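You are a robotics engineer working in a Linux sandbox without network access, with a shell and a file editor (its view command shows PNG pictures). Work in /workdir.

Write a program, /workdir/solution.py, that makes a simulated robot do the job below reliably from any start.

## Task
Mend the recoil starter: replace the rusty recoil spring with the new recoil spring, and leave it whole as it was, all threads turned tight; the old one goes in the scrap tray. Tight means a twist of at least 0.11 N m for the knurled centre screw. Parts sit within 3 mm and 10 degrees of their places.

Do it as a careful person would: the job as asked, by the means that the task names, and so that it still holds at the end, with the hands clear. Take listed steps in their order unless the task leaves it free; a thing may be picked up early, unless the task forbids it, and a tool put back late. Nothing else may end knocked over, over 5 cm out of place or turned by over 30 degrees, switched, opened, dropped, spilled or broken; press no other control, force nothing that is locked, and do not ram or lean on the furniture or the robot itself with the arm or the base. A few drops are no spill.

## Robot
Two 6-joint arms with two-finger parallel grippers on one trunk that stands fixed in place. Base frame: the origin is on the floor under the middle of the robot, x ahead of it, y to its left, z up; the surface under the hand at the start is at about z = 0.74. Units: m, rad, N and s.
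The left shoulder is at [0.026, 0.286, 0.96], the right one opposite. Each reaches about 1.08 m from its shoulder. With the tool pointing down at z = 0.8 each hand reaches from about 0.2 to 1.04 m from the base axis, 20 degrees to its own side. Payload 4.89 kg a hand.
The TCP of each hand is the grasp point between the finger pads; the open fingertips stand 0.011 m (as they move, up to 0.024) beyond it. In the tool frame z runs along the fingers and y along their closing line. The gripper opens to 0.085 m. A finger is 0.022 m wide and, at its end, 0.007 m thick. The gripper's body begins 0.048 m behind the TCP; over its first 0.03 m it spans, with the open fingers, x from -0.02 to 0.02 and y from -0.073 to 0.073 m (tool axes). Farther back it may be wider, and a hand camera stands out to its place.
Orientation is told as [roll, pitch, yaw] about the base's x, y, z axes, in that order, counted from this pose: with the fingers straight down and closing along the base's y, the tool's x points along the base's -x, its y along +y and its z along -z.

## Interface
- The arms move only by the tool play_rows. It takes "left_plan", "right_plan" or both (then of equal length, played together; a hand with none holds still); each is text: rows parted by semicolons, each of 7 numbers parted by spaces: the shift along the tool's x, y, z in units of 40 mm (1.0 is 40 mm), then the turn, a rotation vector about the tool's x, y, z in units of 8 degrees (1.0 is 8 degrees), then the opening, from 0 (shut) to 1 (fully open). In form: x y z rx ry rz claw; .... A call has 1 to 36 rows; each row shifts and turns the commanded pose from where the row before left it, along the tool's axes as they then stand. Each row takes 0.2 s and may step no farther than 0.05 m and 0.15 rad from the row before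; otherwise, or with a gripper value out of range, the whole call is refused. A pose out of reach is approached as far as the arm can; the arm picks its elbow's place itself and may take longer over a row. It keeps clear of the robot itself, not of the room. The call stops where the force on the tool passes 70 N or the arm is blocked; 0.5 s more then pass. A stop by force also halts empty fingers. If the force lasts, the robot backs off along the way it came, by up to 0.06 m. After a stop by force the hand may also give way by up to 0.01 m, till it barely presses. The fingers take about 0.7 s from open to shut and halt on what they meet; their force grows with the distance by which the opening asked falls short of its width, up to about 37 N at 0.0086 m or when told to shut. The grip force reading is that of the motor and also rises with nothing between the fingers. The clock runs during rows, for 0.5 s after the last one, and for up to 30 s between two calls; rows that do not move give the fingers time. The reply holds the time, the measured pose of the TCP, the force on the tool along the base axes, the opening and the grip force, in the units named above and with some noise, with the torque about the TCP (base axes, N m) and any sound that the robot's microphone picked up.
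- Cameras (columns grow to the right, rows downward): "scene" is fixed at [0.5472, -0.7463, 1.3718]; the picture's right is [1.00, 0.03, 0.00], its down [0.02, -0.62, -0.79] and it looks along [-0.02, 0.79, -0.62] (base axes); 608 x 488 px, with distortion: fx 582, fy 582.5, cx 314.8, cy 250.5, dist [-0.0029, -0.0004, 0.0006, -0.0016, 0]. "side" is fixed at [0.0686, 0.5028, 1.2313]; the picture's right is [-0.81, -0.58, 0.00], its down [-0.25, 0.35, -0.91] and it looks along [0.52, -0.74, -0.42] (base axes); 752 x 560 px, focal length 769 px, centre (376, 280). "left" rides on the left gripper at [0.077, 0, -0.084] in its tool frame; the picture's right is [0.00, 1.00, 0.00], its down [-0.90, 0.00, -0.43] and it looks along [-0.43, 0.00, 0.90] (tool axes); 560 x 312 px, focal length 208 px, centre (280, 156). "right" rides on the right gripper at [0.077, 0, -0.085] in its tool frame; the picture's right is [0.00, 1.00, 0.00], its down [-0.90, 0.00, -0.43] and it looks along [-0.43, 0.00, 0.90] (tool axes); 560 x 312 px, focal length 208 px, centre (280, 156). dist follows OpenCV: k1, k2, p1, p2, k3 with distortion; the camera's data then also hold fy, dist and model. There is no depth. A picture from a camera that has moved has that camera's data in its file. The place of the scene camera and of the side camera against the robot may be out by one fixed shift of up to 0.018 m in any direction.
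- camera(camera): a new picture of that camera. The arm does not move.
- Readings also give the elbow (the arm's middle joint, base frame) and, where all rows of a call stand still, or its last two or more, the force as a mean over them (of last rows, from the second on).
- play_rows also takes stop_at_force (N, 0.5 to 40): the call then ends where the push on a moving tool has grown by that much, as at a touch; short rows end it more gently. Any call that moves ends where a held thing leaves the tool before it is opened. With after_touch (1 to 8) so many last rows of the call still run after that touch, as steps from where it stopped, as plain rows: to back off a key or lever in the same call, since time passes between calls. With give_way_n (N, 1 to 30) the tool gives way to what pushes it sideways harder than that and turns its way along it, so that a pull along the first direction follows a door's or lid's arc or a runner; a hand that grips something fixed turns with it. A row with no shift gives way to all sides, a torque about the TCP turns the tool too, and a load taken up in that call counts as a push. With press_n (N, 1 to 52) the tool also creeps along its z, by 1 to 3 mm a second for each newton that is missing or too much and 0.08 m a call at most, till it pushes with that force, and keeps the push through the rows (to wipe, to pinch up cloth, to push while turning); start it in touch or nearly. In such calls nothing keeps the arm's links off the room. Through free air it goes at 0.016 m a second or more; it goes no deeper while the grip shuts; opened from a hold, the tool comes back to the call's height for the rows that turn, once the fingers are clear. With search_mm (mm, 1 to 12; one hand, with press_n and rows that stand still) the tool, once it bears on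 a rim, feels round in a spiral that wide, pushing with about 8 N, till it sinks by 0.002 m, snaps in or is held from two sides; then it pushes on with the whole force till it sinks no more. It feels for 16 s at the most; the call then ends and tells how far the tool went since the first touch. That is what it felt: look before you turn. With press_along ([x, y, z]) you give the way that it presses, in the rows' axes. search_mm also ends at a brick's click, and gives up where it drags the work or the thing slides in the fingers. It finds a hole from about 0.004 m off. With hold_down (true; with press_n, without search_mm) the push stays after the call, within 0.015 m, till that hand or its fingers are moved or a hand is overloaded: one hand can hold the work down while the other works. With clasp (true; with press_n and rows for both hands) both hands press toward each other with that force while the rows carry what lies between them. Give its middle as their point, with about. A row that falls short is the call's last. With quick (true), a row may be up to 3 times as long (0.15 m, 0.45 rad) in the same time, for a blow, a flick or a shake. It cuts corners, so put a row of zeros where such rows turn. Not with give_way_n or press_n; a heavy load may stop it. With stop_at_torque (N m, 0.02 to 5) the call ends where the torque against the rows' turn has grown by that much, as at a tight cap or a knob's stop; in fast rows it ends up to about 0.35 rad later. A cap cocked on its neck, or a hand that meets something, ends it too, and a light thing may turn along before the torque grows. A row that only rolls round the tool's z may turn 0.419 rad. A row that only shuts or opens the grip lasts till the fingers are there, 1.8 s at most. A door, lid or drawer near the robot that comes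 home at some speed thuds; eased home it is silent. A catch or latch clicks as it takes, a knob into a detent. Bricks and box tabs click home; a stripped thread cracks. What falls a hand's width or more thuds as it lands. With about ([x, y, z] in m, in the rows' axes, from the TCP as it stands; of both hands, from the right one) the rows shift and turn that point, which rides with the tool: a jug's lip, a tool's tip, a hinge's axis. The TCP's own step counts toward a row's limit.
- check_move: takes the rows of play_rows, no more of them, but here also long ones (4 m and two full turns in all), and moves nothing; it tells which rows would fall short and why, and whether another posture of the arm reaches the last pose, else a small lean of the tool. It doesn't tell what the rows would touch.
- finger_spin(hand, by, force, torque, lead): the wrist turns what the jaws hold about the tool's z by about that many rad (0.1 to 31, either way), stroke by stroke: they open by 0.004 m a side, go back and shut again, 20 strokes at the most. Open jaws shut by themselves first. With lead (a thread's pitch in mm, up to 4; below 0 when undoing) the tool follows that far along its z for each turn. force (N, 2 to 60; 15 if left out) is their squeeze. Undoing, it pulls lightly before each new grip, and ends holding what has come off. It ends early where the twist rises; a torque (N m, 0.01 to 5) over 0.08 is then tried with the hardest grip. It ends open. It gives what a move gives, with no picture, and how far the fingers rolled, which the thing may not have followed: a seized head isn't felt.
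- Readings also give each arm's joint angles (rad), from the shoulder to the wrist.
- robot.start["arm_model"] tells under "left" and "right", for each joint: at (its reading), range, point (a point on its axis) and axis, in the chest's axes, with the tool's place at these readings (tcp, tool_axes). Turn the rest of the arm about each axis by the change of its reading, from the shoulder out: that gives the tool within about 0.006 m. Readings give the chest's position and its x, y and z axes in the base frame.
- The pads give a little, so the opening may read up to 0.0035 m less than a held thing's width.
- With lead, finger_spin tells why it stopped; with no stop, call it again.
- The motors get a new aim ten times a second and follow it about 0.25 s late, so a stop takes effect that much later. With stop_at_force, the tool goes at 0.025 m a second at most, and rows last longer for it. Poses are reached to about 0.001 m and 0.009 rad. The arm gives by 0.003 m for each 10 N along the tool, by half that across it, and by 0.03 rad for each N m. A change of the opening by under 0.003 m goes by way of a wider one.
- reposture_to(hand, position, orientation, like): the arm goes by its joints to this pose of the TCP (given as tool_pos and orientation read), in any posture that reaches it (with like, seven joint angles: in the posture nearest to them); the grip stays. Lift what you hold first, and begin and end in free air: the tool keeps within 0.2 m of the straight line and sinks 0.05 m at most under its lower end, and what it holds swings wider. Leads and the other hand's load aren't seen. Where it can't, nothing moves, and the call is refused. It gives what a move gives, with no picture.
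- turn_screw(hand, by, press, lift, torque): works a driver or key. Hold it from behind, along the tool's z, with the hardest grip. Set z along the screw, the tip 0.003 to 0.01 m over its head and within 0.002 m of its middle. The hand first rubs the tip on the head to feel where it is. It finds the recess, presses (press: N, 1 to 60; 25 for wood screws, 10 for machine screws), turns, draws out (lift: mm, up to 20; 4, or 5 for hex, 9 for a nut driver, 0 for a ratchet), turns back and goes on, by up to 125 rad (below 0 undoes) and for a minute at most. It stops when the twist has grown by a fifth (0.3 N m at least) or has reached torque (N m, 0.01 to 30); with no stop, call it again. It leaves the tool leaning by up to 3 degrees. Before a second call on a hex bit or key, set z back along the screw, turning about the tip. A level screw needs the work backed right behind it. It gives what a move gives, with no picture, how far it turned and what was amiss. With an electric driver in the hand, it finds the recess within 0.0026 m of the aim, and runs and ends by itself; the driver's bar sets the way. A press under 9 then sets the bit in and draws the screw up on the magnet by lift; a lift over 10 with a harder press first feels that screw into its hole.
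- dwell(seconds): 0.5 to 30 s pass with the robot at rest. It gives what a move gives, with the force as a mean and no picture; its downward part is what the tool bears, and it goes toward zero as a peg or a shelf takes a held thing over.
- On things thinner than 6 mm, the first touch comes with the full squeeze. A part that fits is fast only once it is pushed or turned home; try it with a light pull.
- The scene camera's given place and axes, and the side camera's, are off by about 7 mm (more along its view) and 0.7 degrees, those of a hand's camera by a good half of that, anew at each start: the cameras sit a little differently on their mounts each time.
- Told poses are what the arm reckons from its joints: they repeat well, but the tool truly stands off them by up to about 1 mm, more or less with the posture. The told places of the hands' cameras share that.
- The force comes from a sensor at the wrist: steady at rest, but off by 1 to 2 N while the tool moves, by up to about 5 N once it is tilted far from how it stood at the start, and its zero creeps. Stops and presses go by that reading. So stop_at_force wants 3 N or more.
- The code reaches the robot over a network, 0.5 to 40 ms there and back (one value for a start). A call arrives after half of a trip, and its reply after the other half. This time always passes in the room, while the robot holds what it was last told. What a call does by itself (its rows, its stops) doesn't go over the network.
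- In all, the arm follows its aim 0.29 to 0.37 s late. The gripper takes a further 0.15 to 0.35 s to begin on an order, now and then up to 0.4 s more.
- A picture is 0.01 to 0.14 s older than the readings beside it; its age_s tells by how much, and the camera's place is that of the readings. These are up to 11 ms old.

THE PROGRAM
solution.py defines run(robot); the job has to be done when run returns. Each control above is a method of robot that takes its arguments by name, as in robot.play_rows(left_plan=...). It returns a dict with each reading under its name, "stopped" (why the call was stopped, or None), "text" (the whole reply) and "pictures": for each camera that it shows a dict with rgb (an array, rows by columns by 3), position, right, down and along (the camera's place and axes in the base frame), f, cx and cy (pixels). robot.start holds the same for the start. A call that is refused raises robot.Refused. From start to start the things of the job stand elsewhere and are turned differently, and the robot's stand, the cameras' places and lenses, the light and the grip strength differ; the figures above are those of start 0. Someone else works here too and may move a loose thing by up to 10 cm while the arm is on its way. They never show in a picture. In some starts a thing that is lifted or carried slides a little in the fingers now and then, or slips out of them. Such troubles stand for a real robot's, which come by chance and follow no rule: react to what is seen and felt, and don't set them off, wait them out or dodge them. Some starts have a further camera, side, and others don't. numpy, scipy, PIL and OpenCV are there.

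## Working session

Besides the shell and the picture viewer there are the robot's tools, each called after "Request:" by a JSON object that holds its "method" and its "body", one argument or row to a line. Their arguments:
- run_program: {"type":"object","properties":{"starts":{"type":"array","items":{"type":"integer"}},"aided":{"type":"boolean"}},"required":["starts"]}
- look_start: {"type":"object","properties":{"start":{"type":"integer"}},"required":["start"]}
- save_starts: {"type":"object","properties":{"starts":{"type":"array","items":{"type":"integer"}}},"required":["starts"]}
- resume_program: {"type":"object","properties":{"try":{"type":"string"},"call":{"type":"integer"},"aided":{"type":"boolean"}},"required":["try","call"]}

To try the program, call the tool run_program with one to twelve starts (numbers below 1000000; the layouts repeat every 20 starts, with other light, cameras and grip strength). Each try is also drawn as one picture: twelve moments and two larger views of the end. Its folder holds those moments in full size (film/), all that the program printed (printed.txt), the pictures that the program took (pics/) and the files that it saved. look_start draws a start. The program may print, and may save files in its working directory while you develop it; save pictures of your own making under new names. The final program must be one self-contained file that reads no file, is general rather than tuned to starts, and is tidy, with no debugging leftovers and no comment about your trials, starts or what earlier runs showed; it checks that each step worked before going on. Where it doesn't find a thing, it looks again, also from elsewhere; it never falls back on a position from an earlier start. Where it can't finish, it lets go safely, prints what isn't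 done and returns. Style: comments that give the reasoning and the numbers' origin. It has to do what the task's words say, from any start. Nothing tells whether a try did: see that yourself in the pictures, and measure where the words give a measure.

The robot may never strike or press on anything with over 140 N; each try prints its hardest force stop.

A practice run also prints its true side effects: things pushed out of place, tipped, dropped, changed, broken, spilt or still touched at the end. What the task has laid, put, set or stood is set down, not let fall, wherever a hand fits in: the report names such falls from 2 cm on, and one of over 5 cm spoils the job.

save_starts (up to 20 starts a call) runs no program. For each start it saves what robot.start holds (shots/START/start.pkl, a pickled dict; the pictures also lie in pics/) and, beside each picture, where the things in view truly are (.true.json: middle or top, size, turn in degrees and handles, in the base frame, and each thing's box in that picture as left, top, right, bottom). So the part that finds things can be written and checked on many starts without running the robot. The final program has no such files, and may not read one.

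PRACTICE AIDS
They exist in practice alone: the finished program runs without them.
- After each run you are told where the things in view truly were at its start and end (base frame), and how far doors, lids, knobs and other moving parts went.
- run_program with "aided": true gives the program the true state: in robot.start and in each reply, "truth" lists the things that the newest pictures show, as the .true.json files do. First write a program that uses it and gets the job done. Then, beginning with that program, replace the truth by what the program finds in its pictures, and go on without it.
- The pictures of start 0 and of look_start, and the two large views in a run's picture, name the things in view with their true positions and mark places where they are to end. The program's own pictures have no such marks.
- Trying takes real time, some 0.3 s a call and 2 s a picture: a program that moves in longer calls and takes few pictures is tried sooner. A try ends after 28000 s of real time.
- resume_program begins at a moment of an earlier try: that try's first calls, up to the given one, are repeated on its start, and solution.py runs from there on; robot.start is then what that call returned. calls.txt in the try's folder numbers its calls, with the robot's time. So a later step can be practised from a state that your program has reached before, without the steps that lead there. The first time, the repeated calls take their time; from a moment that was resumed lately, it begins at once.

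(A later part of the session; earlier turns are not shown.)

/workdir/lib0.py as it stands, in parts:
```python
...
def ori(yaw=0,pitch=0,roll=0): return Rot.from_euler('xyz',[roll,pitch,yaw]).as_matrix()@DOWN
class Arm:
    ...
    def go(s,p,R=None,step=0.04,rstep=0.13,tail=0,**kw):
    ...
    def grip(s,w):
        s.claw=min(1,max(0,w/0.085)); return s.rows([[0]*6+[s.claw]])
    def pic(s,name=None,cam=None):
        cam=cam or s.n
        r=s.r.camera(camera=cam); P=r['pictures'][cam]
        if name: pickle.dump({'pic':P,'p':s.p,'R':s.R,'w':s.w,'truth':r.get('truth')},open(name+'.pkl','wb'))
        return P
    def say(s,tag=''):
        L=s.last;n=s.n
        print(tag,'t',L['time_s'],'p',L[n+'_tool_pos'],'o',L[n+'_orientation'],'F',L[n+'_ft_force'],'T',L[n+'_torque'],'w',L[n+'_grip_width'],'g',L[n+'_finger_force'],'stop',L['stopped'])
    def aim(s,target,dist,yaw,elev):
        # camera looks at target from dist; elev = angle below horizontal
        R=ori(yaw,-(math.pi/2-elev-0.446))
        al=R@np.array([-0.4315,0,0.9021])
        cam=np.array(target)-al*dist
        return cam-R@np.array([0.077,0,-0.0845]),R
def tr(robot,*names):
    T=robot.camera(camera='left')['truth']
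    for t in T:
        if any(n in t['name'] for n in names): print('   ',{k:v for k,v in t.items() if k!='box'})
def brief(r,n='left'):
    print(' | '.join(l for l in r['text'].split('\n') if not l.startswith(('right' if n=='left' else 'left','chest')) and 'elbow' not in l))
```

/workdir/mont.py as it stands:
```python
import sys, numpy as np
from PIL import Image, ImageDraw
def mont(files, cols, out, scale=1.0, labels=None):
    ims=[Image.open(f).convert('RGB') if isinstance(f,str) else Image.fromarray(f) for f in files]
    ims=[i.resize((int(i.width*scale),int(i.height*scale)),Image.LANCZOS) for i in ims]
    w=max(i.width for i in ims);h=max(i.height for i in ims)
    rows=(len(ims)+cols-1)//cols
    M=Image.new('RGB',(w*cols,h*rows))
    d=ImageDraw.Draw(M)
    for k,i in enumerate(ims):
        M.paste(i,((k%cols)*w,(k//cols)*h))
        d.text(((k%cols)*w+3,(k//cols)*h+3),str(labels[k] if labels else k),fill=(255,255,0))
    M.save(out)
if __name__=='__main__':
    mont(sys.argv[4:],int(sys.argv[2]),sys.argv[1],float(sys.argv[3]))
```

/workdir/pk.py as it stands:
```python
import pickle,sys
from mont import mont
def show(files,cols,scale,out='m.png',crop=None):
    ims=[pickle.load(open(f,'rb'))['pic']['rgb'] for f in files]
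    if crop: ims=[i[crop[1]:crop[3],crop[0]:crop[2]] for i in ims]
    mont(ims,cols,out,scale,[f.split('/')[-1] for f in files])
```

Request:
{"method": "run_program", "body": {
  "starts": [0],
  "aided": true
}}

```text
start 0: the program ran to its end; ended at 162 s after 21 calls; force stops 0; side effects: none; picture: runs/004_start0/film.png
truly, at the start (base frame, m): new recoil spring middle [0.454, 0.042, 0.747], turned -13.0 degrees; rope reel middle [0.61, 0.02, 0.785], turned -90.0 degrees; yellow starter pawl middle [0.61, 0.002, 0.8], turned -90.0 degrees; yellow starter pawl middle [0.61, 0.038, 0.8], turned 90.0 degrees; friction coil middle [0.61, 0.02, 0.801], turned -90.0 degrees; cam plate middle [0.61, 0.02, 0.815], turned -90.0 degrees; knurled centre screw middle [0.61, 0.02, 0.823], turned -90.0 degrees; scrap tray top [0.57, -0.285, 0.744], turned 90.0 degrees; scrap tray middle [0.57, -0.285, 0.754], turned -90.0 degrees; starter leaflet middle [0.849, -0.085, 0.873], turned -77.0 degrees
truly, at the end (base frame, m): new recoil spring middle [0.454, 0.042, 0.747], turned -13.0 degrees; rope reel middle [0.61, 0.02, 0.785], turned -90.0 degrees; yellow starter pawl middle [0.61, 0.002, 0.8], turned -90.0 degrees; yellow starter pawl middle [0.61, 0.038, 0.8], turned 90.0 degrees; friction coil middle [0.61, 0.02, 0.801], turned -90.0 degrees; cam plate middle [0.61, 0.02, 0.815], turned -90.0 degrees; knurled centre screw middle [0.61, 0.02, 0.827], turned -87.0 degrees; scrap tray top [0.57, -0.285, 0.744], turned 90.0 degrees; starter leaflet middle [0.849, -0.085, 0.873], turned -77.0 degrees; scrap tray middle [0.57, -0.285, 0.754], turned -90.0 degrees; bronze pivot bush middle [0.64, -0.62, 0.757], turned -90.0 degrees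; bronze pivot bush middle [0.64, -0.67, 0.757], turned -90.0 degrees; rubber damper middle [0.698, -0.62, 0.756], turned -90.0 degrees
force: [-0.13, 0.08, -0.54] | left_torque: [0.0, 0.0, 0.0] | left_grip_width: 0.0355 | left_finger_force: 0.2 | left_joint angles: [0.429, 0.602, 0.0, 1.562, 2.164, 1.567, 0.442] | fingers rolled: -6.301 | strokes: 4
    {'name': 'cam plate', 'centre': [0.61, 0.02, 0.815], 'size': [0.054, 0.054, 0.012], 'yaw': -90.0, 'tilt': 0, 'foot_top_z': [0.809, 0.821]}
    {'name': 'knurled centre screw', 'centre': [0.61, 0.02, 0.824], 'size': [0.024, 0.024, 0.026], 'yaw': -89.0, 'tilt': 0, 'foot_top_z': [0.811, 0.837]}
time_s: 86.7 | left_tool_pos: [0.6094, 0.0207, 0.8508] | left_orientation: [-0.009, 0.001, 0.035] | left_ft_force: [-0.4, 0.3, -0.1] | left_mean force: [-0.21, 0.17, -0.3] | left_torque: [-0.06, -0.05, 0.0] | left_grip_width: 0.0355 | left_finger_force: 0.1 | left_joint angles: [0.428, 0.599, 0.0, 1.564, 2.164, 1.562, 0.463] | fingers rolled: -6.301 | strokes: 4
    {'name': 'cam plate', 'centre': [0.61, 0.02, 0.815], 'size': [0.054, 0.054, 0.012], 'yaw': -90.0, 'tilt': 0, 'foot_top_z': [0.809, 0.821]}
    {'name': 'knurled centre screw', 'centre': [0.61, 0.02, 0.825], 'size': [0.024, 0.024, 0.026], 'yaw': -88.0, 'tilt': 0, 'foot_top_z': [0.812, 0.838]}
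time_s: 124.4 | left_tool_pos: [0.6095, 0.0206, 0.8514] | left_orientation: [-0.014, -0.002, 0.056] | left_ft_force: [-0.6, 0.7, 0.2] | left_mean force: [-0.38, 0.47, 0.02] | left_torque: [-0.11, -0.08, 0.01] | left_grip_width: 0.0355 | left_finger_force: 0.0 | left_joint angles: [0.426, 0.595, 0.0, 1.567, 2.171, 1.559, 0.482] | fingers rolled: -6.301 | strokes: 4
    {'name': 'cam plate', 'centre': [0.61, 0.02, 0.815], 'size': [0.054, 0.054, 0.012], 'yaw': -90.0, 'tilt': 0, 'foot_top_z': [0.809, 0.821]}
    {'name': 'knurled centre screw', 'centre': [0.61, 0.02, 0.826], 'size': [0.024, 0.024, 0.026], 'yaw': -87.0, 'tilt': 0, 'foot_top_z': [0.813, 0.839]}
time_s: 162.3 | left_tool_pos: [0.61, 0.0206, 0.852] | left_orientation: [-0.02, -0.007, 0.07] | left_ft_force: [-0.3, 0.4, 0.2] | left_mean force: [-0.39, 0.46, -0.05] | left_torque: [-0.06, -0.05, -0.01] | left_grip_width: 0.0355 | left_finger_force: 0.1 | left_joint angles: [0.424, 0.593, 0.0, 1.574, 2.183, 1.557, 0.494] | fingers rolled: -6.301 | strokes: 4
    {'name': 'cam plate', 'centre': [0.61, 0.02, 0.815], 'size': [0.054, 0.054, 0.012], 'yaw': -90.0, 'tilt': 0, 'foot_top_z': [0.809, 0.821]}
    {'name': 'knurled centre screw', 'centre': [0.61, 0.02, 0.827], 'size': [0.024, 0.024, 0.026], 'yaw': -87.0, 'tilt': 0, 'foot_top_z': [0.814, 0.84]}
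```

```bash
cd /workdir; head -8 runs/004_start0/printed.txt; cat lib0.py > solution.py; cat >> solution.py <<'E'
def run(robot):
    L=Arm(robot,'left')
    L.go([0.61,0.02,0.8515],ori(0));L.say()
    for i in range(4):
        r=robot.finger_spin(hand='left',by=-6.3,force=30,lead=-1.0,torque=0.5);L.last=r;brief(r);L.pic('s%d'%i)
        tr(robot,'screw')
        if L.w<0.028: break
E
```

```text
 t 3.5 p [0.5492, 0.0192, 1.0501] o [0.003, 0.0, 0.0] F [-0.3, -0.4, -0.1] T [0.04, -0.04, 0.01] w 0.0852 g 0.1 stop None
 t 8.7 p [0.6102, 0.0199, 0.8478] o [0.002, 0.0, 0.0] F [-0.8, 0.6, 0.0] T [-0.09, -0.1, 0.0] w 0.0405 g 0.1 stop None
shut t 10.1 p [0.6102, 0.0203, 0.8479] o [0.002, 0.0, 0.0] F [-0.8, 2.4, 0.2] T [-0.05, -0.1, 0.01] w 0.024 g 37.2 stop None
 t 11.4 p [0.6101, 0.0203, 0.8479] o [0.002, 0.0, 0.0] F [-0.2, 0.2, -0.1] T [-0.03, -0.02, 0.0] w 0.0337 g 0.1 stop None
time_s: 49.1 | left_tool_pos: [0.6094, 0.0203, 0.8492] | left_orientation: [-0.004, 0.002, 0.014] | left_ft_force: [0.0, -0.1, -0.5] | left_mean force: [-0.13, 0.08, -0.54] | left_torque: [0.0, 0.0, 0.0] | left_grip_width: 0.0355 | left_finger_force: 0.2 | left_joint angles: [0.429, 0.602, 0.0, 1.562, 2.164, 1.567, 0.442] | fingers rolled: -6.301 | strokes: 4
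    {'name': 'cam plate', 'centre': [0.61, 0.02, 0.815], 'size': [0.054, 0.054, 0.012], 'yaw': -90.0, 'tilt': 0, 'foot_top_z': [0.809, 0.821]}
    {'name': 'knurled centre screw', 'centre': [0.61, 0.02, 0.824], 'size': [0.024, 0.024, 0.026], 'yaw': -89.0, 'tilt': 0, 'foot_top_z': [0.811, 0.837]}
time_s: 86.7 | left_tool_pos: [0.6094, 0.0207, 0.8508] | left_orientation: [-0.009, 0.001, 0.035] | left_ft_force: [-0.4, 0.3, -0.1] | left_mean force: [-0.21, 0.17, -0.3] | left_torque: [-0.06, -0.05, 0.0] | left_grip_width: 0.0355 | left_finger_force: 0.1 | left_joint angles: [0.428, 0.599, 0.0, 1.564, 2.164, 1.562, 0.463] | fingers rolled: -6.301 | strokes: 4
```

Request:
{"method": "resume_program", "body": {
  "try": "runs/004_start0",
  "call": 21,
  "aided": true
}}

```text
start 0: the program ran to its end; ended at 247 s after 10 calls; force stops 0; side effects: rs screw is still touched; picture: runs/005_start0/film.png
truly, at the start (base frame, m): new recoil spring middle [0.454, 0.042, 0.747], turned -13.0 degrees; rope reel middle [0.61, 0.02, 0.785], turned -90.0 degrees; yellow starter pawl middle [0.61, 0.002, 0.8], turned -90.0 degrees; yellow starter pawl middle [0.61, 0.038, 0.8], turned 90.0 degrees; friction coil middle [0.61, 0.02, 0.801], turned -90.0 degrees; cam plate middle [0.61, 0.02, 0.815], turned -90.0 degrees; knurled centre screw middle [0.61, 0.02, 0.823], turned -90.0 degrees; scrap tray top [0.57, -0.285, 0.744], turned 90.0 degrees; scrap tray middle [0.57, -0.285, 0.754], turned -90.0 degrees; starter leaflet middle [0.849, -0.085, 0.873], turned -77.0 degrees
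truly, at the end (base frame, m): new recoil spring middle [0.454, 0.042, 0.747], turned -13.0 degrees; rope reel middle [0.61, 0.02, 0.785], turned -90.0 degrees; yellow starter pawl middle [0.61, 0.002, 0.8], turned -90.0 degrees; yellow starter pawl middle [0.61, 0.038, 0.8], turned 90.0 degrees; friction coil middle [0.61, 0.02, 0.801], turned -90.0 degrees; cam plate middle [0.61, 0.02, 0.815], turned -90.0 degrees; knurled centre screw middle [0.61, 0.02, 0.834], turned 37.0 degrees; scrap tray top [0.57, -0.285, 0.744], turned 90.0 degrees; starter leaflet middle [0.849, -0.085, 0.873], turned -77.0 degrees; scrap tray middle [0.57, -0.285, 0.754], turned -90.0 degrees; bronze pivot bush middle [0.64, -0.62, 0.757], turned -90.0 degrees; bronze pivot bush middle [0.64, -0.67, 0.757], turned -90.0 degrees; rubber damper middle [0.698, -0.62, 0.756], turned -90.0 degrees
 t 163.2 p [0.6102, 0.0197, 0.8514] o [-0.002, 0.002, 0.0] F [0.3, 0.3, -0.2] T [-0.07, 0.04, 0.0] w 0.0355 g 0.2 stop None
time_s: 200.6 | left_tool_pos: [0.6096, 0.0205, 0.8531] | left_orientation: [-0.007, -0.003, 0.021] | left_ft_force: [0.1, 0.1, -0.1] | left_mean force: [-0.21, -0.01, -0.23] | left_torque: [-0.02, 0.02, 0.0] | left_grip_width: 0.0355 | left_finger_force: 0.0 | left_joint angles: [0.428, 0.595, 0.0, 1.564, 2.164, 1.566, 0.449] | fingers rolled: -6.301 | strokes: 4
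    {'name': 'knurled centre screw', 'centre': [0.61, 0.02, 0.828], 'size': [0.024, 0.024, 0.026], 'yaw': -85.0, 'tilt': 0, 'foot_top_z': [0.815, 0.841]}
time_s: 238.6 | left_tool_pos: [0.6101, 0.0205, 0.8548] | left_orientation: [-0.01, -0.003, 0.038] | left_ft_force: [-0.2, 0.0, 0.2] | left_mean force: [-0.02, -0.04, 0.03] | left_torque: [0.0, -0.02, 0.0] | left_grip_width: 0.0355 | left_finger_force: 0.0 | left_joint angles: [0.428, 0.593, 0.0, 1.564, 2.164, 1.562, 0.466] | fingers rolled: -6.301 | strokes: 4
    {'name': 'knurled centre screw', 'centre': [0.61, 0.02, 0.829], 'size': [0.024, 0.024, 0.026], 'yaw': -83.0, 'tilt': 0, 'foot_top_z': [0.816, 0.842]}
time_s: 247.1 | left_tool_pos: [0.6098, 0.021, 0.8597] | left_orientation: [0.004, 0.01, 2.133] | left_ft_force: [-0.2, 0.1, -0.9] | left_torque: [-0.03, -0.01, -0.01] | left_grip_width: 0.024 | left_finger_force: 36.8 | left_joint angles: [0.426, 0.586, 0.0, 1.56, 2.154, 1.562, 2.56] | fingers rolled: -2.094 | strokes: 2 | stopped: it has come off its thread and is still held
    {'name': 'knurled centre screw', 'centre': [0.61, 0.02, 0.834], 'size': [0.024, 0.024, 0.026], 'yaw': 37.0, 'tilt': 1, 'foot_top_z': [0.82, 0.847]}
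```

```bash
cd /workdir; cat lib0.py > solution.py; cat >> solution.py <<'E'
def run(robot):
    L=Arm(robot,'left');L.claw=0
    Rr=Arm(robot,'right')
    L.go(L.p+[0,0,0.03],step=0.01);L.say();L.pic('held')
    L.go([0.61,0.02,0.9],ori(0));L.say();L.pic('cam0')
    tr(robot,'screw')
    for i,y in enumerate([0,1.57,-1.57]):
        L.go([0.60,-0.15,0.9],ori(y))
        L.go([0.60,-0.15,0.83],ori(y));L.say();L.pic('stand%d'%i)
    L.go([0.60,-0.15,0.9],ori(0))
    L.pic('side','side')
E
```

```text
(no output)
```

Request:
{"method": "resume_program", "body": {
  "try": "runs/005_start0",
  "call": 31,
  "aided": true
}}

```text
start 0: the program ran to its end; ended at 270 s after 16 calls; force stops 0; side effects: rs screw is still touched; picture: runs/006_start0/film.png
truly, at the start (base frame, m): new recoil spring middle [0.454, 0.042, 0.747], turned -13.0 degrees; rope reel middle [0.61, 0.02, 0.785], turned -90.0 degrees; yellow starter pawl middle [0.61, 0.002, 0.8], turned -90.0 degrees; yellow starter pawl middle [0.61, 0.038, 0.8], turned 90.0 degrees; friction coil middle [0.61, 0.02, 0.801], turned -90.0 degrees; cam plate middle [0.61, 0.02, 0.815], turned -90.0 degrees; knurled centre screw middle [0.61, 0.02, 0.823], turned -90.0 degrees; scrap tray top [0.57, -0.285, 0.744], turned 90.0 degrees; scrap tray middle [0.57, -0.285, 0.754], turned -90.0 degrees; starter leaflet middle [0.849, -0.085, 0.873], turned -77.0 degrees
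truly, at the end (base frame, m): new recoil spring middle [0.454, 0.042, 0.747], turned -13.0 degrees; rope reel middle [0.61, 0.02, 0.785], turned -90.0 degrees; yellow starter pawl middle [0.61, 0.002, 0.8], turned -90.0 degrees; yellow starter pawl middle [0.61, 0.038, 0.8], turned 90.0 degrees; friction coil middle [0.61, 0.02, 0.801], turned -90.0 degrees; cam plate middle [0.61, 0.02, 0.815], turned -90.0 degrees; knurled centre screw middle [0.6, -0.15, 0.874], turned -85.0 degrees; scrap tray top [0.57, -0.285, 0.744], turned 90.0 degrees; scrap tray middle [0.57, -0.285, 0.754], turned -90.0 degrees; starter leaflet middle [0.849, -0.085, 0.873], turned -77.0 degrees; bronze pivot bush middle [0.64, -0.62, 0.757], turned -90.0 degrees; bronze pivot bush middle [0.64, -0.67, 0.757], turned -90.0 degrees; rubber damper middle [0.698, -0.62, 0.756], turned -90.0 degrees
 t 248.6 p [0.6098, 0.021, 0.8897] o [0.004, 0.01, 2.133] F [0.3, -0.1, -0.9] T [0.0, 0.05, 0.01] w 0.024 g 37.1 stop None
 t 252.7 p [0.6097, 0.02, 0.9001] o [-0.002, 0.002, 0.0] F [0.2, 0.2, -0.9] T [-0.03, 0.02, 0.0] w 0.024 g 36.7 stop None
    {'name': 'knurled centre screw', 'centre': [0.61, 0.02, 0.874], 'size': [0.024, 0.024, 0.026], 'yaw': -86.0, 'tilt': 0, 'foot_top_z': [0.861, 0.887]}
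 t 255.4 p [0.6003, -0.1497, 0.8297] o [0.002, -0.004, 0.002] F [-0.1, 0.1, 0.0] T [-0.02, -0.01, 0.01] w 0.024 g 37.0 stop None
 t 259.7 p [0.6, -0.1508, 0.8296] o [-0.004, 0.004, 1.569] F [-1.0, -0.5, -0.4] T [0.05, -0.14, -0.01] w 0.024 g 36.9 stop None
 t 266.4 p [0.5998, -0.1504, 0.8298] o [-0.002, 0.0, -1.57] F [-1.0, -0.2, -0.2] T [0.03, -0.13, 0.01] w 0.024 g 36.5 stop None
```

```bash
cd /workdir; python3 -c "
from pk import *
show([f'runs/006_start0/{n}.pkl' for n in ['held','cam0','stand0','stand1','stand2']]+['runs/004_start0/shut.pkl'],3,3,'m2.png',(180,70,380,290))
show(['runs/006_start0/side.pkl'],1,3,'m.png',(100,200,500,500))
"
```

```text
(no output)
```

View /workdir/m2.png

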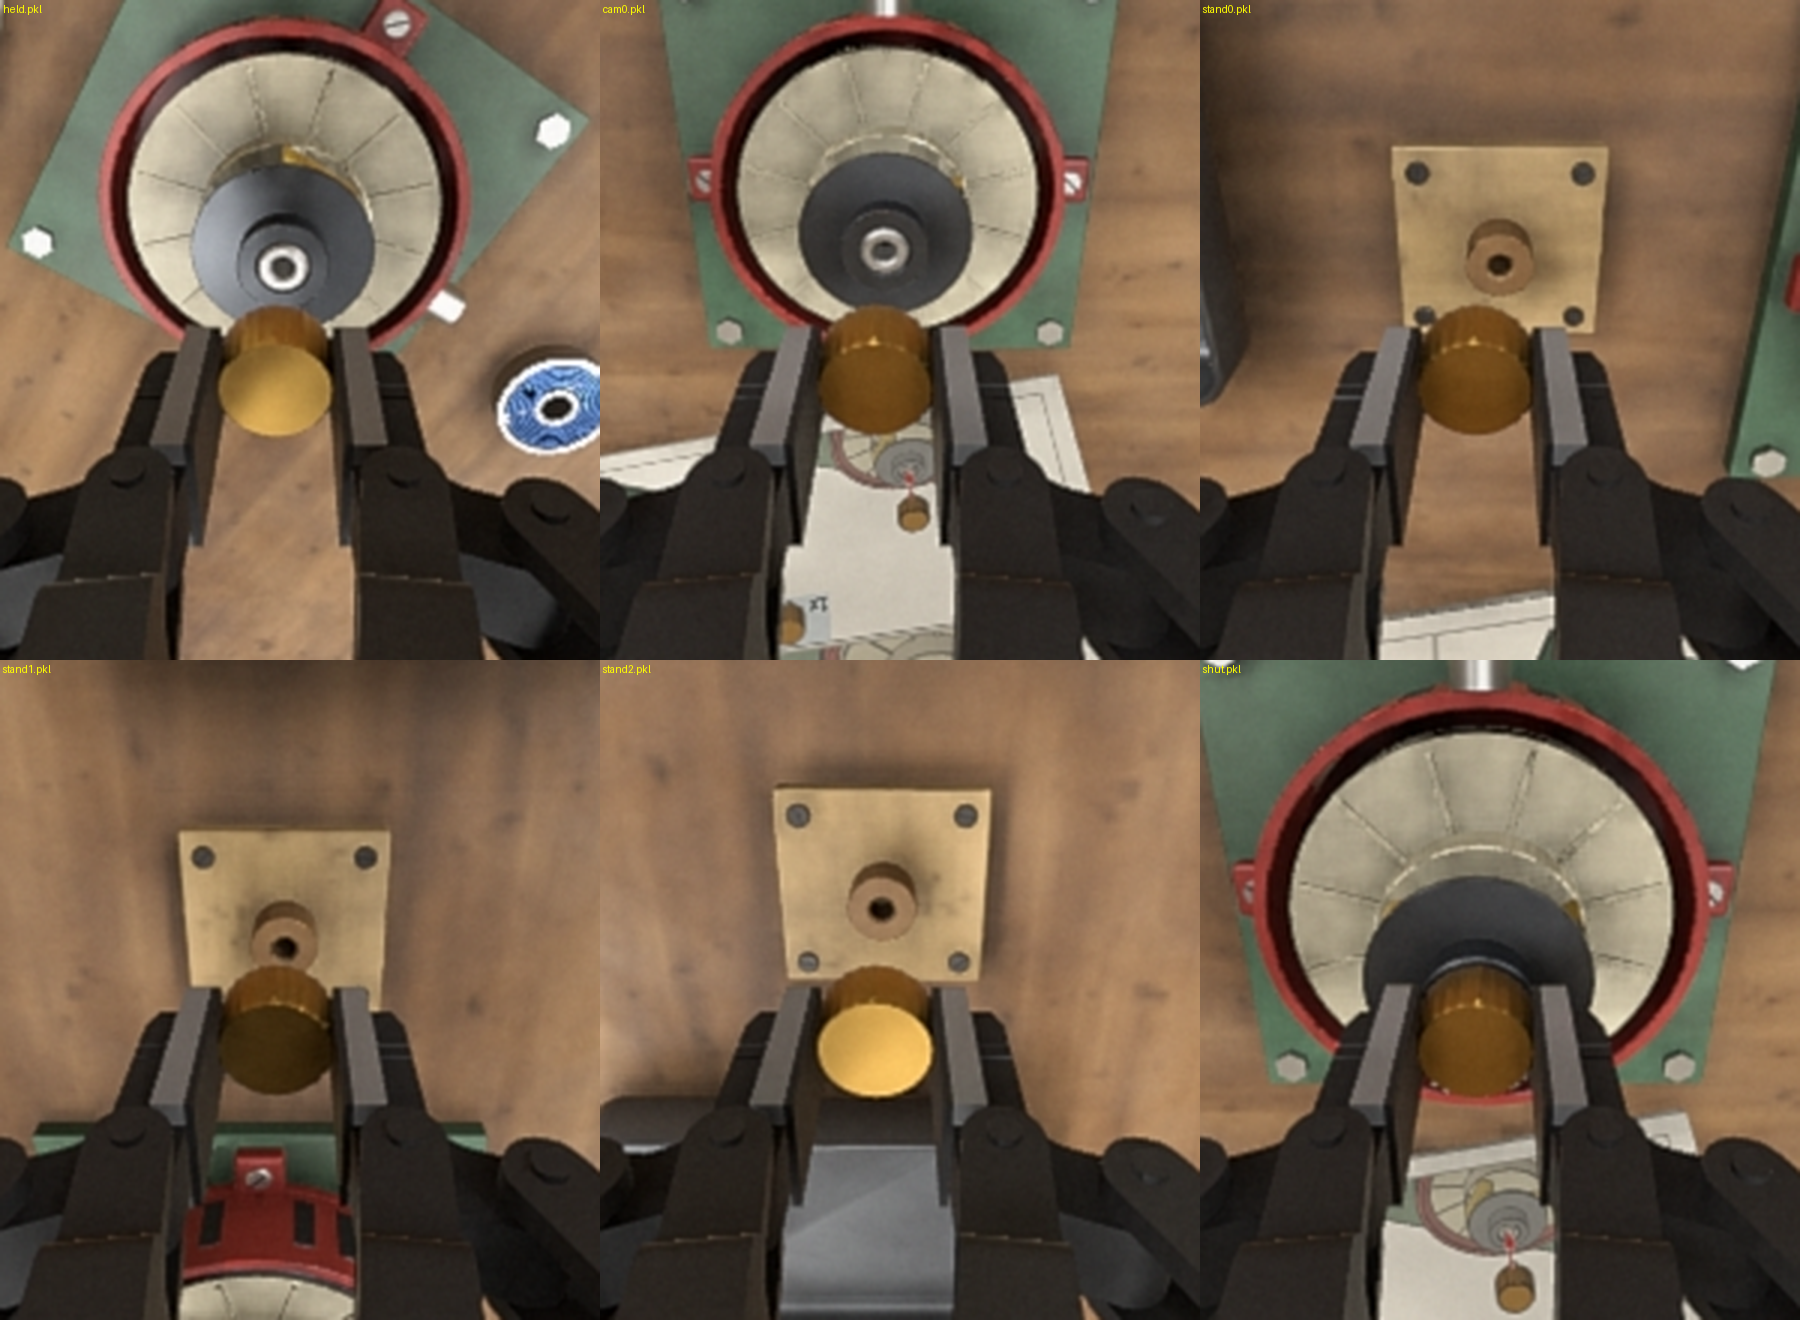

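View /workdir/m.png

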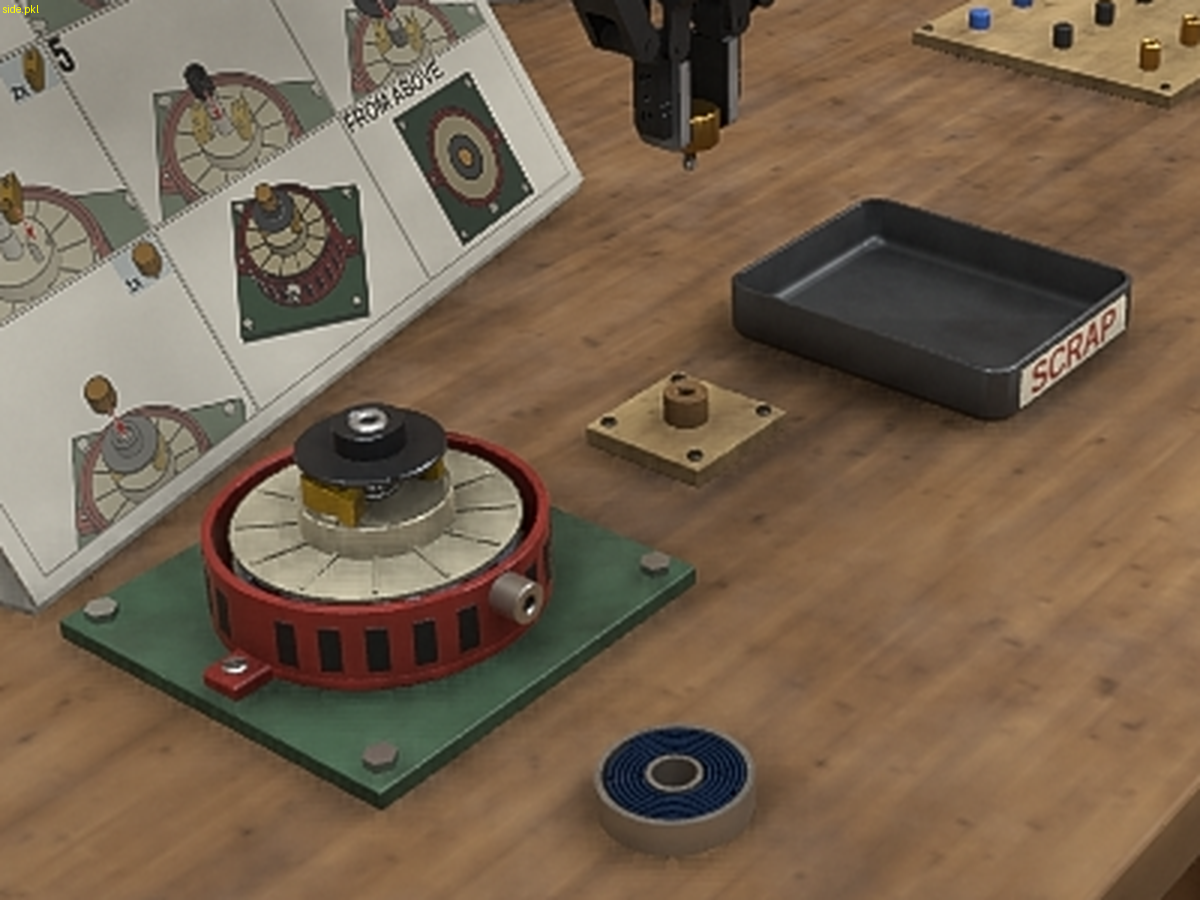

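```bash
cd /workdir; cat lib0.py > solution.py; cat >> solution.py <<'E'
def run(robot):
    L=Arm(robot,'left');L.claw=0
    L.go([0.60,-0.145,0.81],ori(0));L.say();L.pic('a0')
    L.go([0.60,-0.145,0.78],ori(0),step=0.003,stop_at_force=4);L.say();L.pic('a1');tr(robot,'screw')
    L.grip(0.04);tr(robot,'screw')
    L.go([0.60,-0.145,0.9]);
    L.go([0.61,0.02,0.9]);
    L.go([0.61,0.02,0.86]);L.pic('a2')
    L.go([0.61,0.02,0.838],step=0.005,stop_at_force=4);L.say()
    L.grip(0);L.say();L.pic('a3')
    L.go([0.61,0.02,0.88],step=0.005);L.say();L.pic('a4');tr(robot,'cam','coil','pawl')
    L.go([0.61,0.17,0.88])
    L.go([0.61,0.17,0.78]);
    L.go([0.61,0.17,0.76],step=0.003,stop_at_force=4);L.say();L.pic('a5')
    L.grip(0.085);tr(robot,'cam')
    L.go([0.61,0.17,0.81]);L.pic('a6')
    L.go([0.61,0.17,0.88])
    for i,y in enumerate([0,1.57,-1.57]):
        L.go([0.61,0.02,0.85],ori(y));L.pic('b%d'%i)
    p,R=L.aim([0.61,0.02,0.8],0.11,0,1.57); L.go(p+[0,0,0.02],ori(0)); L.go(p+[0,0,0.02],R);L.say();L.pic('b3')
    L.go([0.61,0.02,0.9],ori(0))
    L.pic('side','side')
E
```

```text
(no output)
```

Request:
{"method": "resume_program", "body": {
  "try": "runs/006_start0",
  "call": 47,
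  "aided": true
}}

```text
start 0: the program ran to its end; ended at 310 s after 37 calls; force stops 0; side effects: none; picture: runs/007_start0/film.png
truly, at the start (base frame, m): new recoil spring middle [0.454, 0.042, 0.747], turned -13.0 degrees; rope reel middle [0.61, 0.02, 0.785], turned -90.0 degrees; yellow starter pawl middle [0.61, 0.002, 0.8], turned -90.0 degrees; yellow starter pawl middle [0.61, 0.038, 0.8], turned 90.0 degrees; friction coil middle [0.61, 0.02, 0.801], turned -90.0 degrees; cam plate middle [0.61, 0.02, 0.815], turned -90.0 degrees; knurled centre screw middle [0.61, 0.02, 0.823], turned -90.0 degrees; scrap tray top [0.57, -0.285, 0.744], turned 90.0 degrees; scrap tray middle [0.57, -0.285, 0.754], turned -90.0 degrees; starter leaflet middle [0.849, -0.085, 0.873], turned -77.0 degrees
truly, at the end (base frame, m): new recoil spring middle [0.454, 0.042, 0.747], turned -13.0 degrees; rope reel middle [0.61, 0.02, 0.785], turned -90.0 degrees; yellow starter pawl middle [0.61, 0.002, 0.8], turned -90.0 degrees; yellow starter pawl middle [0.61, 0.038, 0.8], turned 90.0 degrees; friction coil middle [0.61, 0.02, 0.801], turned -90.0 degrees; cam plate middle [0.611, 0.17, 0.746], turned -90.0 degrees; knurled centre screw middle [0.6, -0.146, 0.763], turned -85.0 degrees; scrap tray top [0.57, -0.285, 0.744], turned 90.0 degrees; starter leaflet middle [0.849, -0.085, 0.873], turned -77.0 degrees; scrap tray middle [0.57, -0.285, 0.754], turned -90.0 degrees; bronze pivot bush middle [0.64, -0.62, 0.757], turned -90.0 degrees; bronze pivot bush middle [0.64, -0.67, 0.757], turned -90.0 degrees; rubber damper middle [0.698, -0.62, 0.756], turned -90.0 degrees
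 t 270.9 p [0.6002, -0.1454, 0.8106] o [-0.004, -0.002, 0.0] F [-0.4, -0.5, -0.3] T [0.06, -0.06, 0.01] w 0.024 g 36.7 stop None
 t 273.5 p [0.6002, -0.1451, 0.7891] o [-0.002, -0.002, 0.0] F [-0.6, -0.4, 1.0] T [0.09, -0.06, 0.01] w 0.024 g 36.8 stop stopped in row 10 (left hand): the force on the tool changed by as much as was asked; the commanded pose now lies on the row's line, as far along as the tool got
    {'name': 'knurled centre screw', 'centre': [0.6, -0.146, 0.763], 'size': [0.024, 0.024, 0.026], 'yaw': -85.0, 'tilt': 0, 'foot_top_z': [0.75, 0.776]}
    {'name': 'knurled centre screw', 'centre': [0.6, -0.146, 0.763], 'size': [0.024, 0.024, 0.026], 'yaw': -85.0, 'tilt': 0, 'foot_top_z': [0.75, 0.776]}
 t 280.6 p [0.6101, 0.0197, 0.8377] o [0.002, 0.003, 0.0] F [-0.6, -0.2, 0.1] T [0.01, -0.09, 0.02] w 0.0405 g 0.1 stop None
 t 281.9 p [0.6101, 0.0197, 0.838] o [0.002, 0.003, 0.0] F [0.0, 0.3, 0.2] T [-0.07, 0.0, 0.02] w 0.026 g 36.8 stop None
 t 284.3 p [0.6103, 0.0198, 0.8806] o [0.002, 0.003, 0.0] F [-0.5, -0.5, -1.2] T [0.06, -0.08, -0.02] w 0.026 g 36.8 stop None
    {'name': 'new recoil spring', 'centre': [0.454, 0.042, 0.747], 'size': [0.052, 0.052, 0.013], 'yaw': -13.0, 'tilt': 0, 'foot_top_z': [0.74, 0.753]}
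    {'name': 'yellow starter pawl', 'centre': [0.61, 0.002, 0.8], 'size': [0.011, 0.03, 0.014], 'yaw': -90.0, 'tilt': 0, 'foot_top_z': [0.793, 0.808]}
    {'name': 'yellow starter pawl', 'centre': [0.61, 0.038, 0.8], 'size': [0.011, 0.03, 0.014], 'yaw': 90.0, 'tilt': 0, 'foot_top_z': [0.793, 0.808]}
    {'name': 'friction coil', 'centre': [0.61, 0.02, 0.801], 'size': [0.02, 0.019, 0.016], 'yaw': -90.0, 'tilt': 0, 'foot_top_z': [0.793, 0.809]}
    {'name': 'cam plate', 'centre': [0.61, 0.02, 0.857], 'size': [0.054, 0.054, 0.012], 'yaw': -90.0, 'tilt': 0, 'foot_top_z': [0.851, 0.863]}
 t 288.9 p [0.611, 0.1703, 0.7692] o [0.002, 0.003, 0.0] F [0.4, -0.1, 0.6] T [0.0, 0.03, 0.0] w 0.026 g 36.6 stop stopped in row 6 (left hand): the force on the tool changed by as much as was asked; the commanded pose now lies on the row's line, as far along as the tool got
    {'name': 'cam plate', 'centre': [0.611, 0.17, 0.746], 'size': [0.054, 0.054, 0.012], 'yaw': -90.0, 'tilt': 0, 'foot_top_z': [0.74, 0.752]}
 t 308.1 p [0.6425, 0.0197, 0.8207] o [0.0, 0.447, 0.002] F [-1.4, -0.6, -0.1] T [0.07, -0.18, -0.03] w 0.0852 g 0.1 stop None
```

```bash
cd /workdir; python3 -c "
from pk import *
show([f'runs/007_start0/{n}.pkl' for n in ['a2','a3','a4','a5','a6','b0','b1','b2','b3']],3,3,'m2.png',(170,60,390,260))
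show(['runs/007_start0/side.pkl'],1,4,'m.png',(50,280,350,480))
"
```

```text
(no output)
```

View /workdir/m2.png

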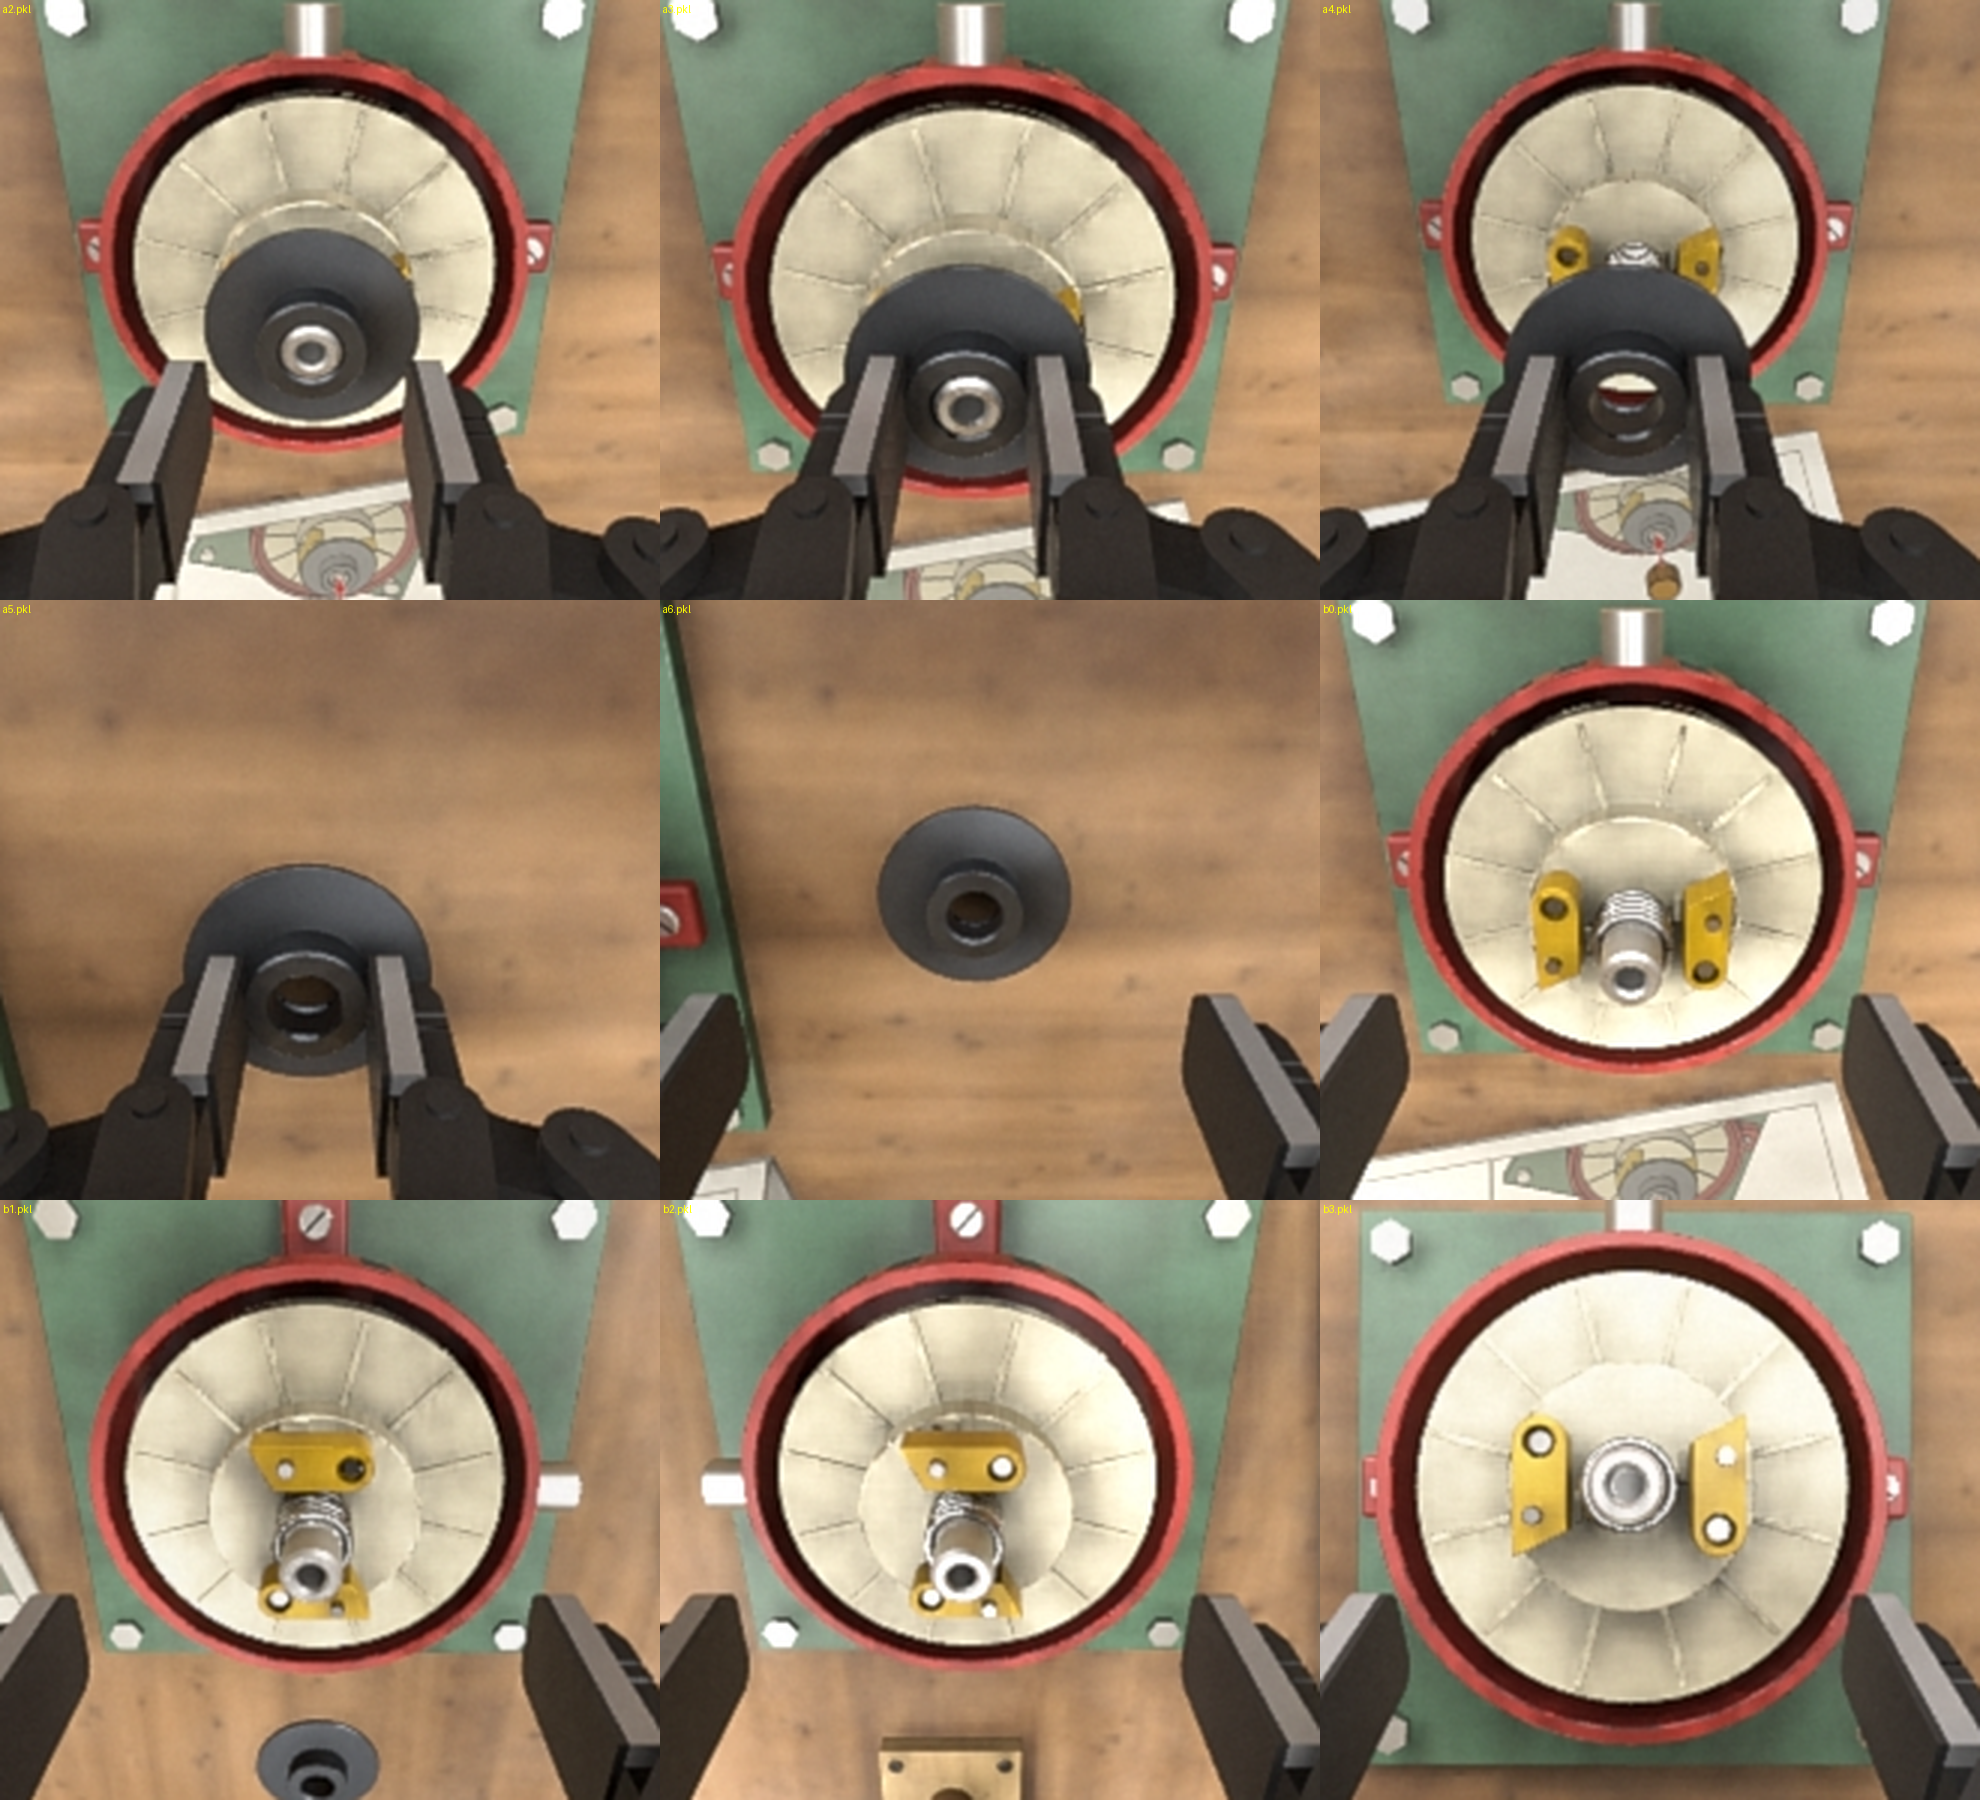

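View /workdir/m.png

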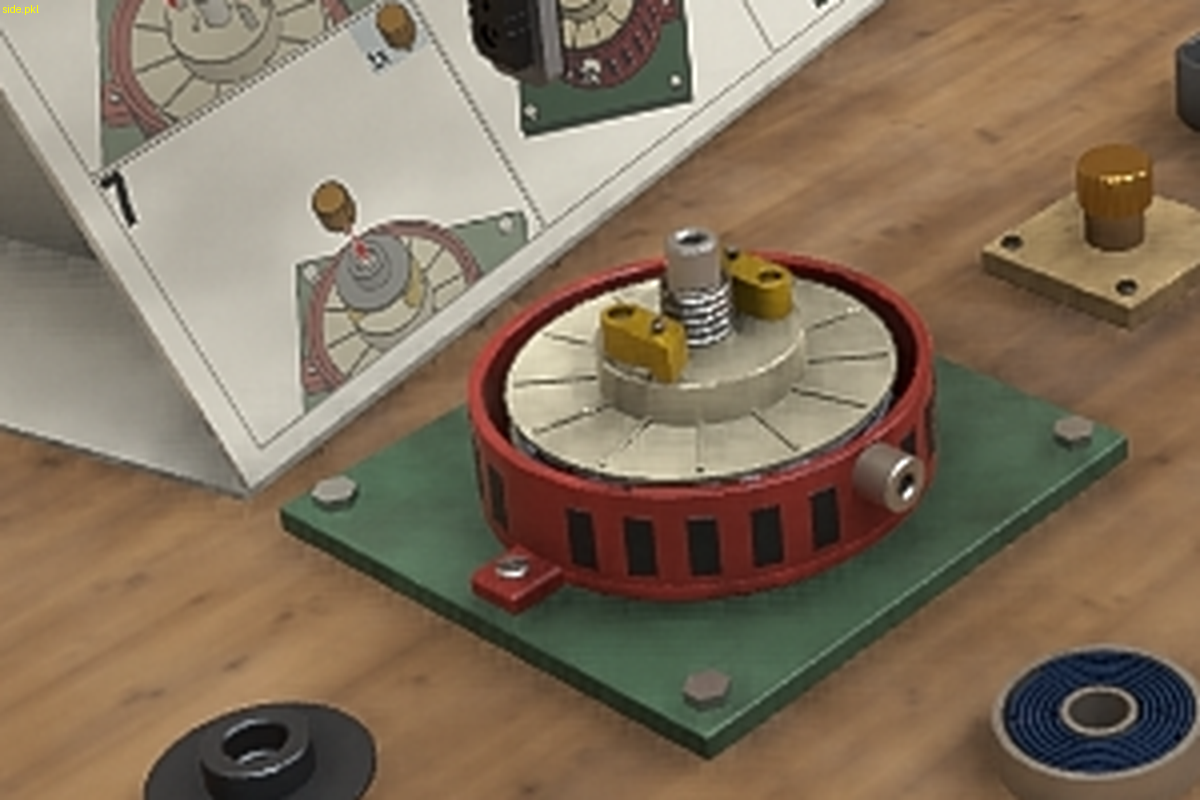

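```bash
cd /workdir; cat lib0.py > solution.py; cat >> solution.py <<'E'
def run(robot):
    L=Arm(robot,'left')
    Y=-1.5708
    L.go([0.61,0.02,0.87],ori(Y));L.grip(0.066)
    L.go([0.61,0.02,0.8055],ori(Y),step=0.005,stop_at_force=4);L.say();L.pic('c0')
    L.grip(0);L.say();L.pic('c1')
    L.go([0.61,0.02,0.875],ori(Y),step=0.005);L.say();L.pic('c2');tr(robot,'reel','coil','pawl','rusty')
    L.pic('side1','side')
    L.go([0.52,0.2,0.875],ori(Y),step=0.015)
    L.go([0.52,0.2,0.79],ori(Y),step=0.015);
    L.go([0.52,0.2,0.77],step=0.003,stop_at_force=4);L.say();L.pic('c3')
    L.grip(0.085);tr(robot,'reel','coil','pawl')
    L.go([0.52,0.2,0.83]);L.pic('c4')
    L.go([0.52,0.2,0.88])
    for i,y in enumerate([Y,0]):
        L.go([0.61,0.02,0.85],ori(y));L.pic('d%d'%i)
    tr(robot,'rusty')
    L.grip(0.066)
    L.go([0.61,0.02,0.80],ori(0),step=0.01,stop_at_force=4);L.say();L.pic('d2')
    L.go([0.61,0.02,0.76],ori(0),step=0.003,stop_at_force=4);L.say();L.pic('d3')
    L.go(L.p+[0,0,0.004]);L.say()
    L.pic('side','side')
E
```

```text
(no output)
```

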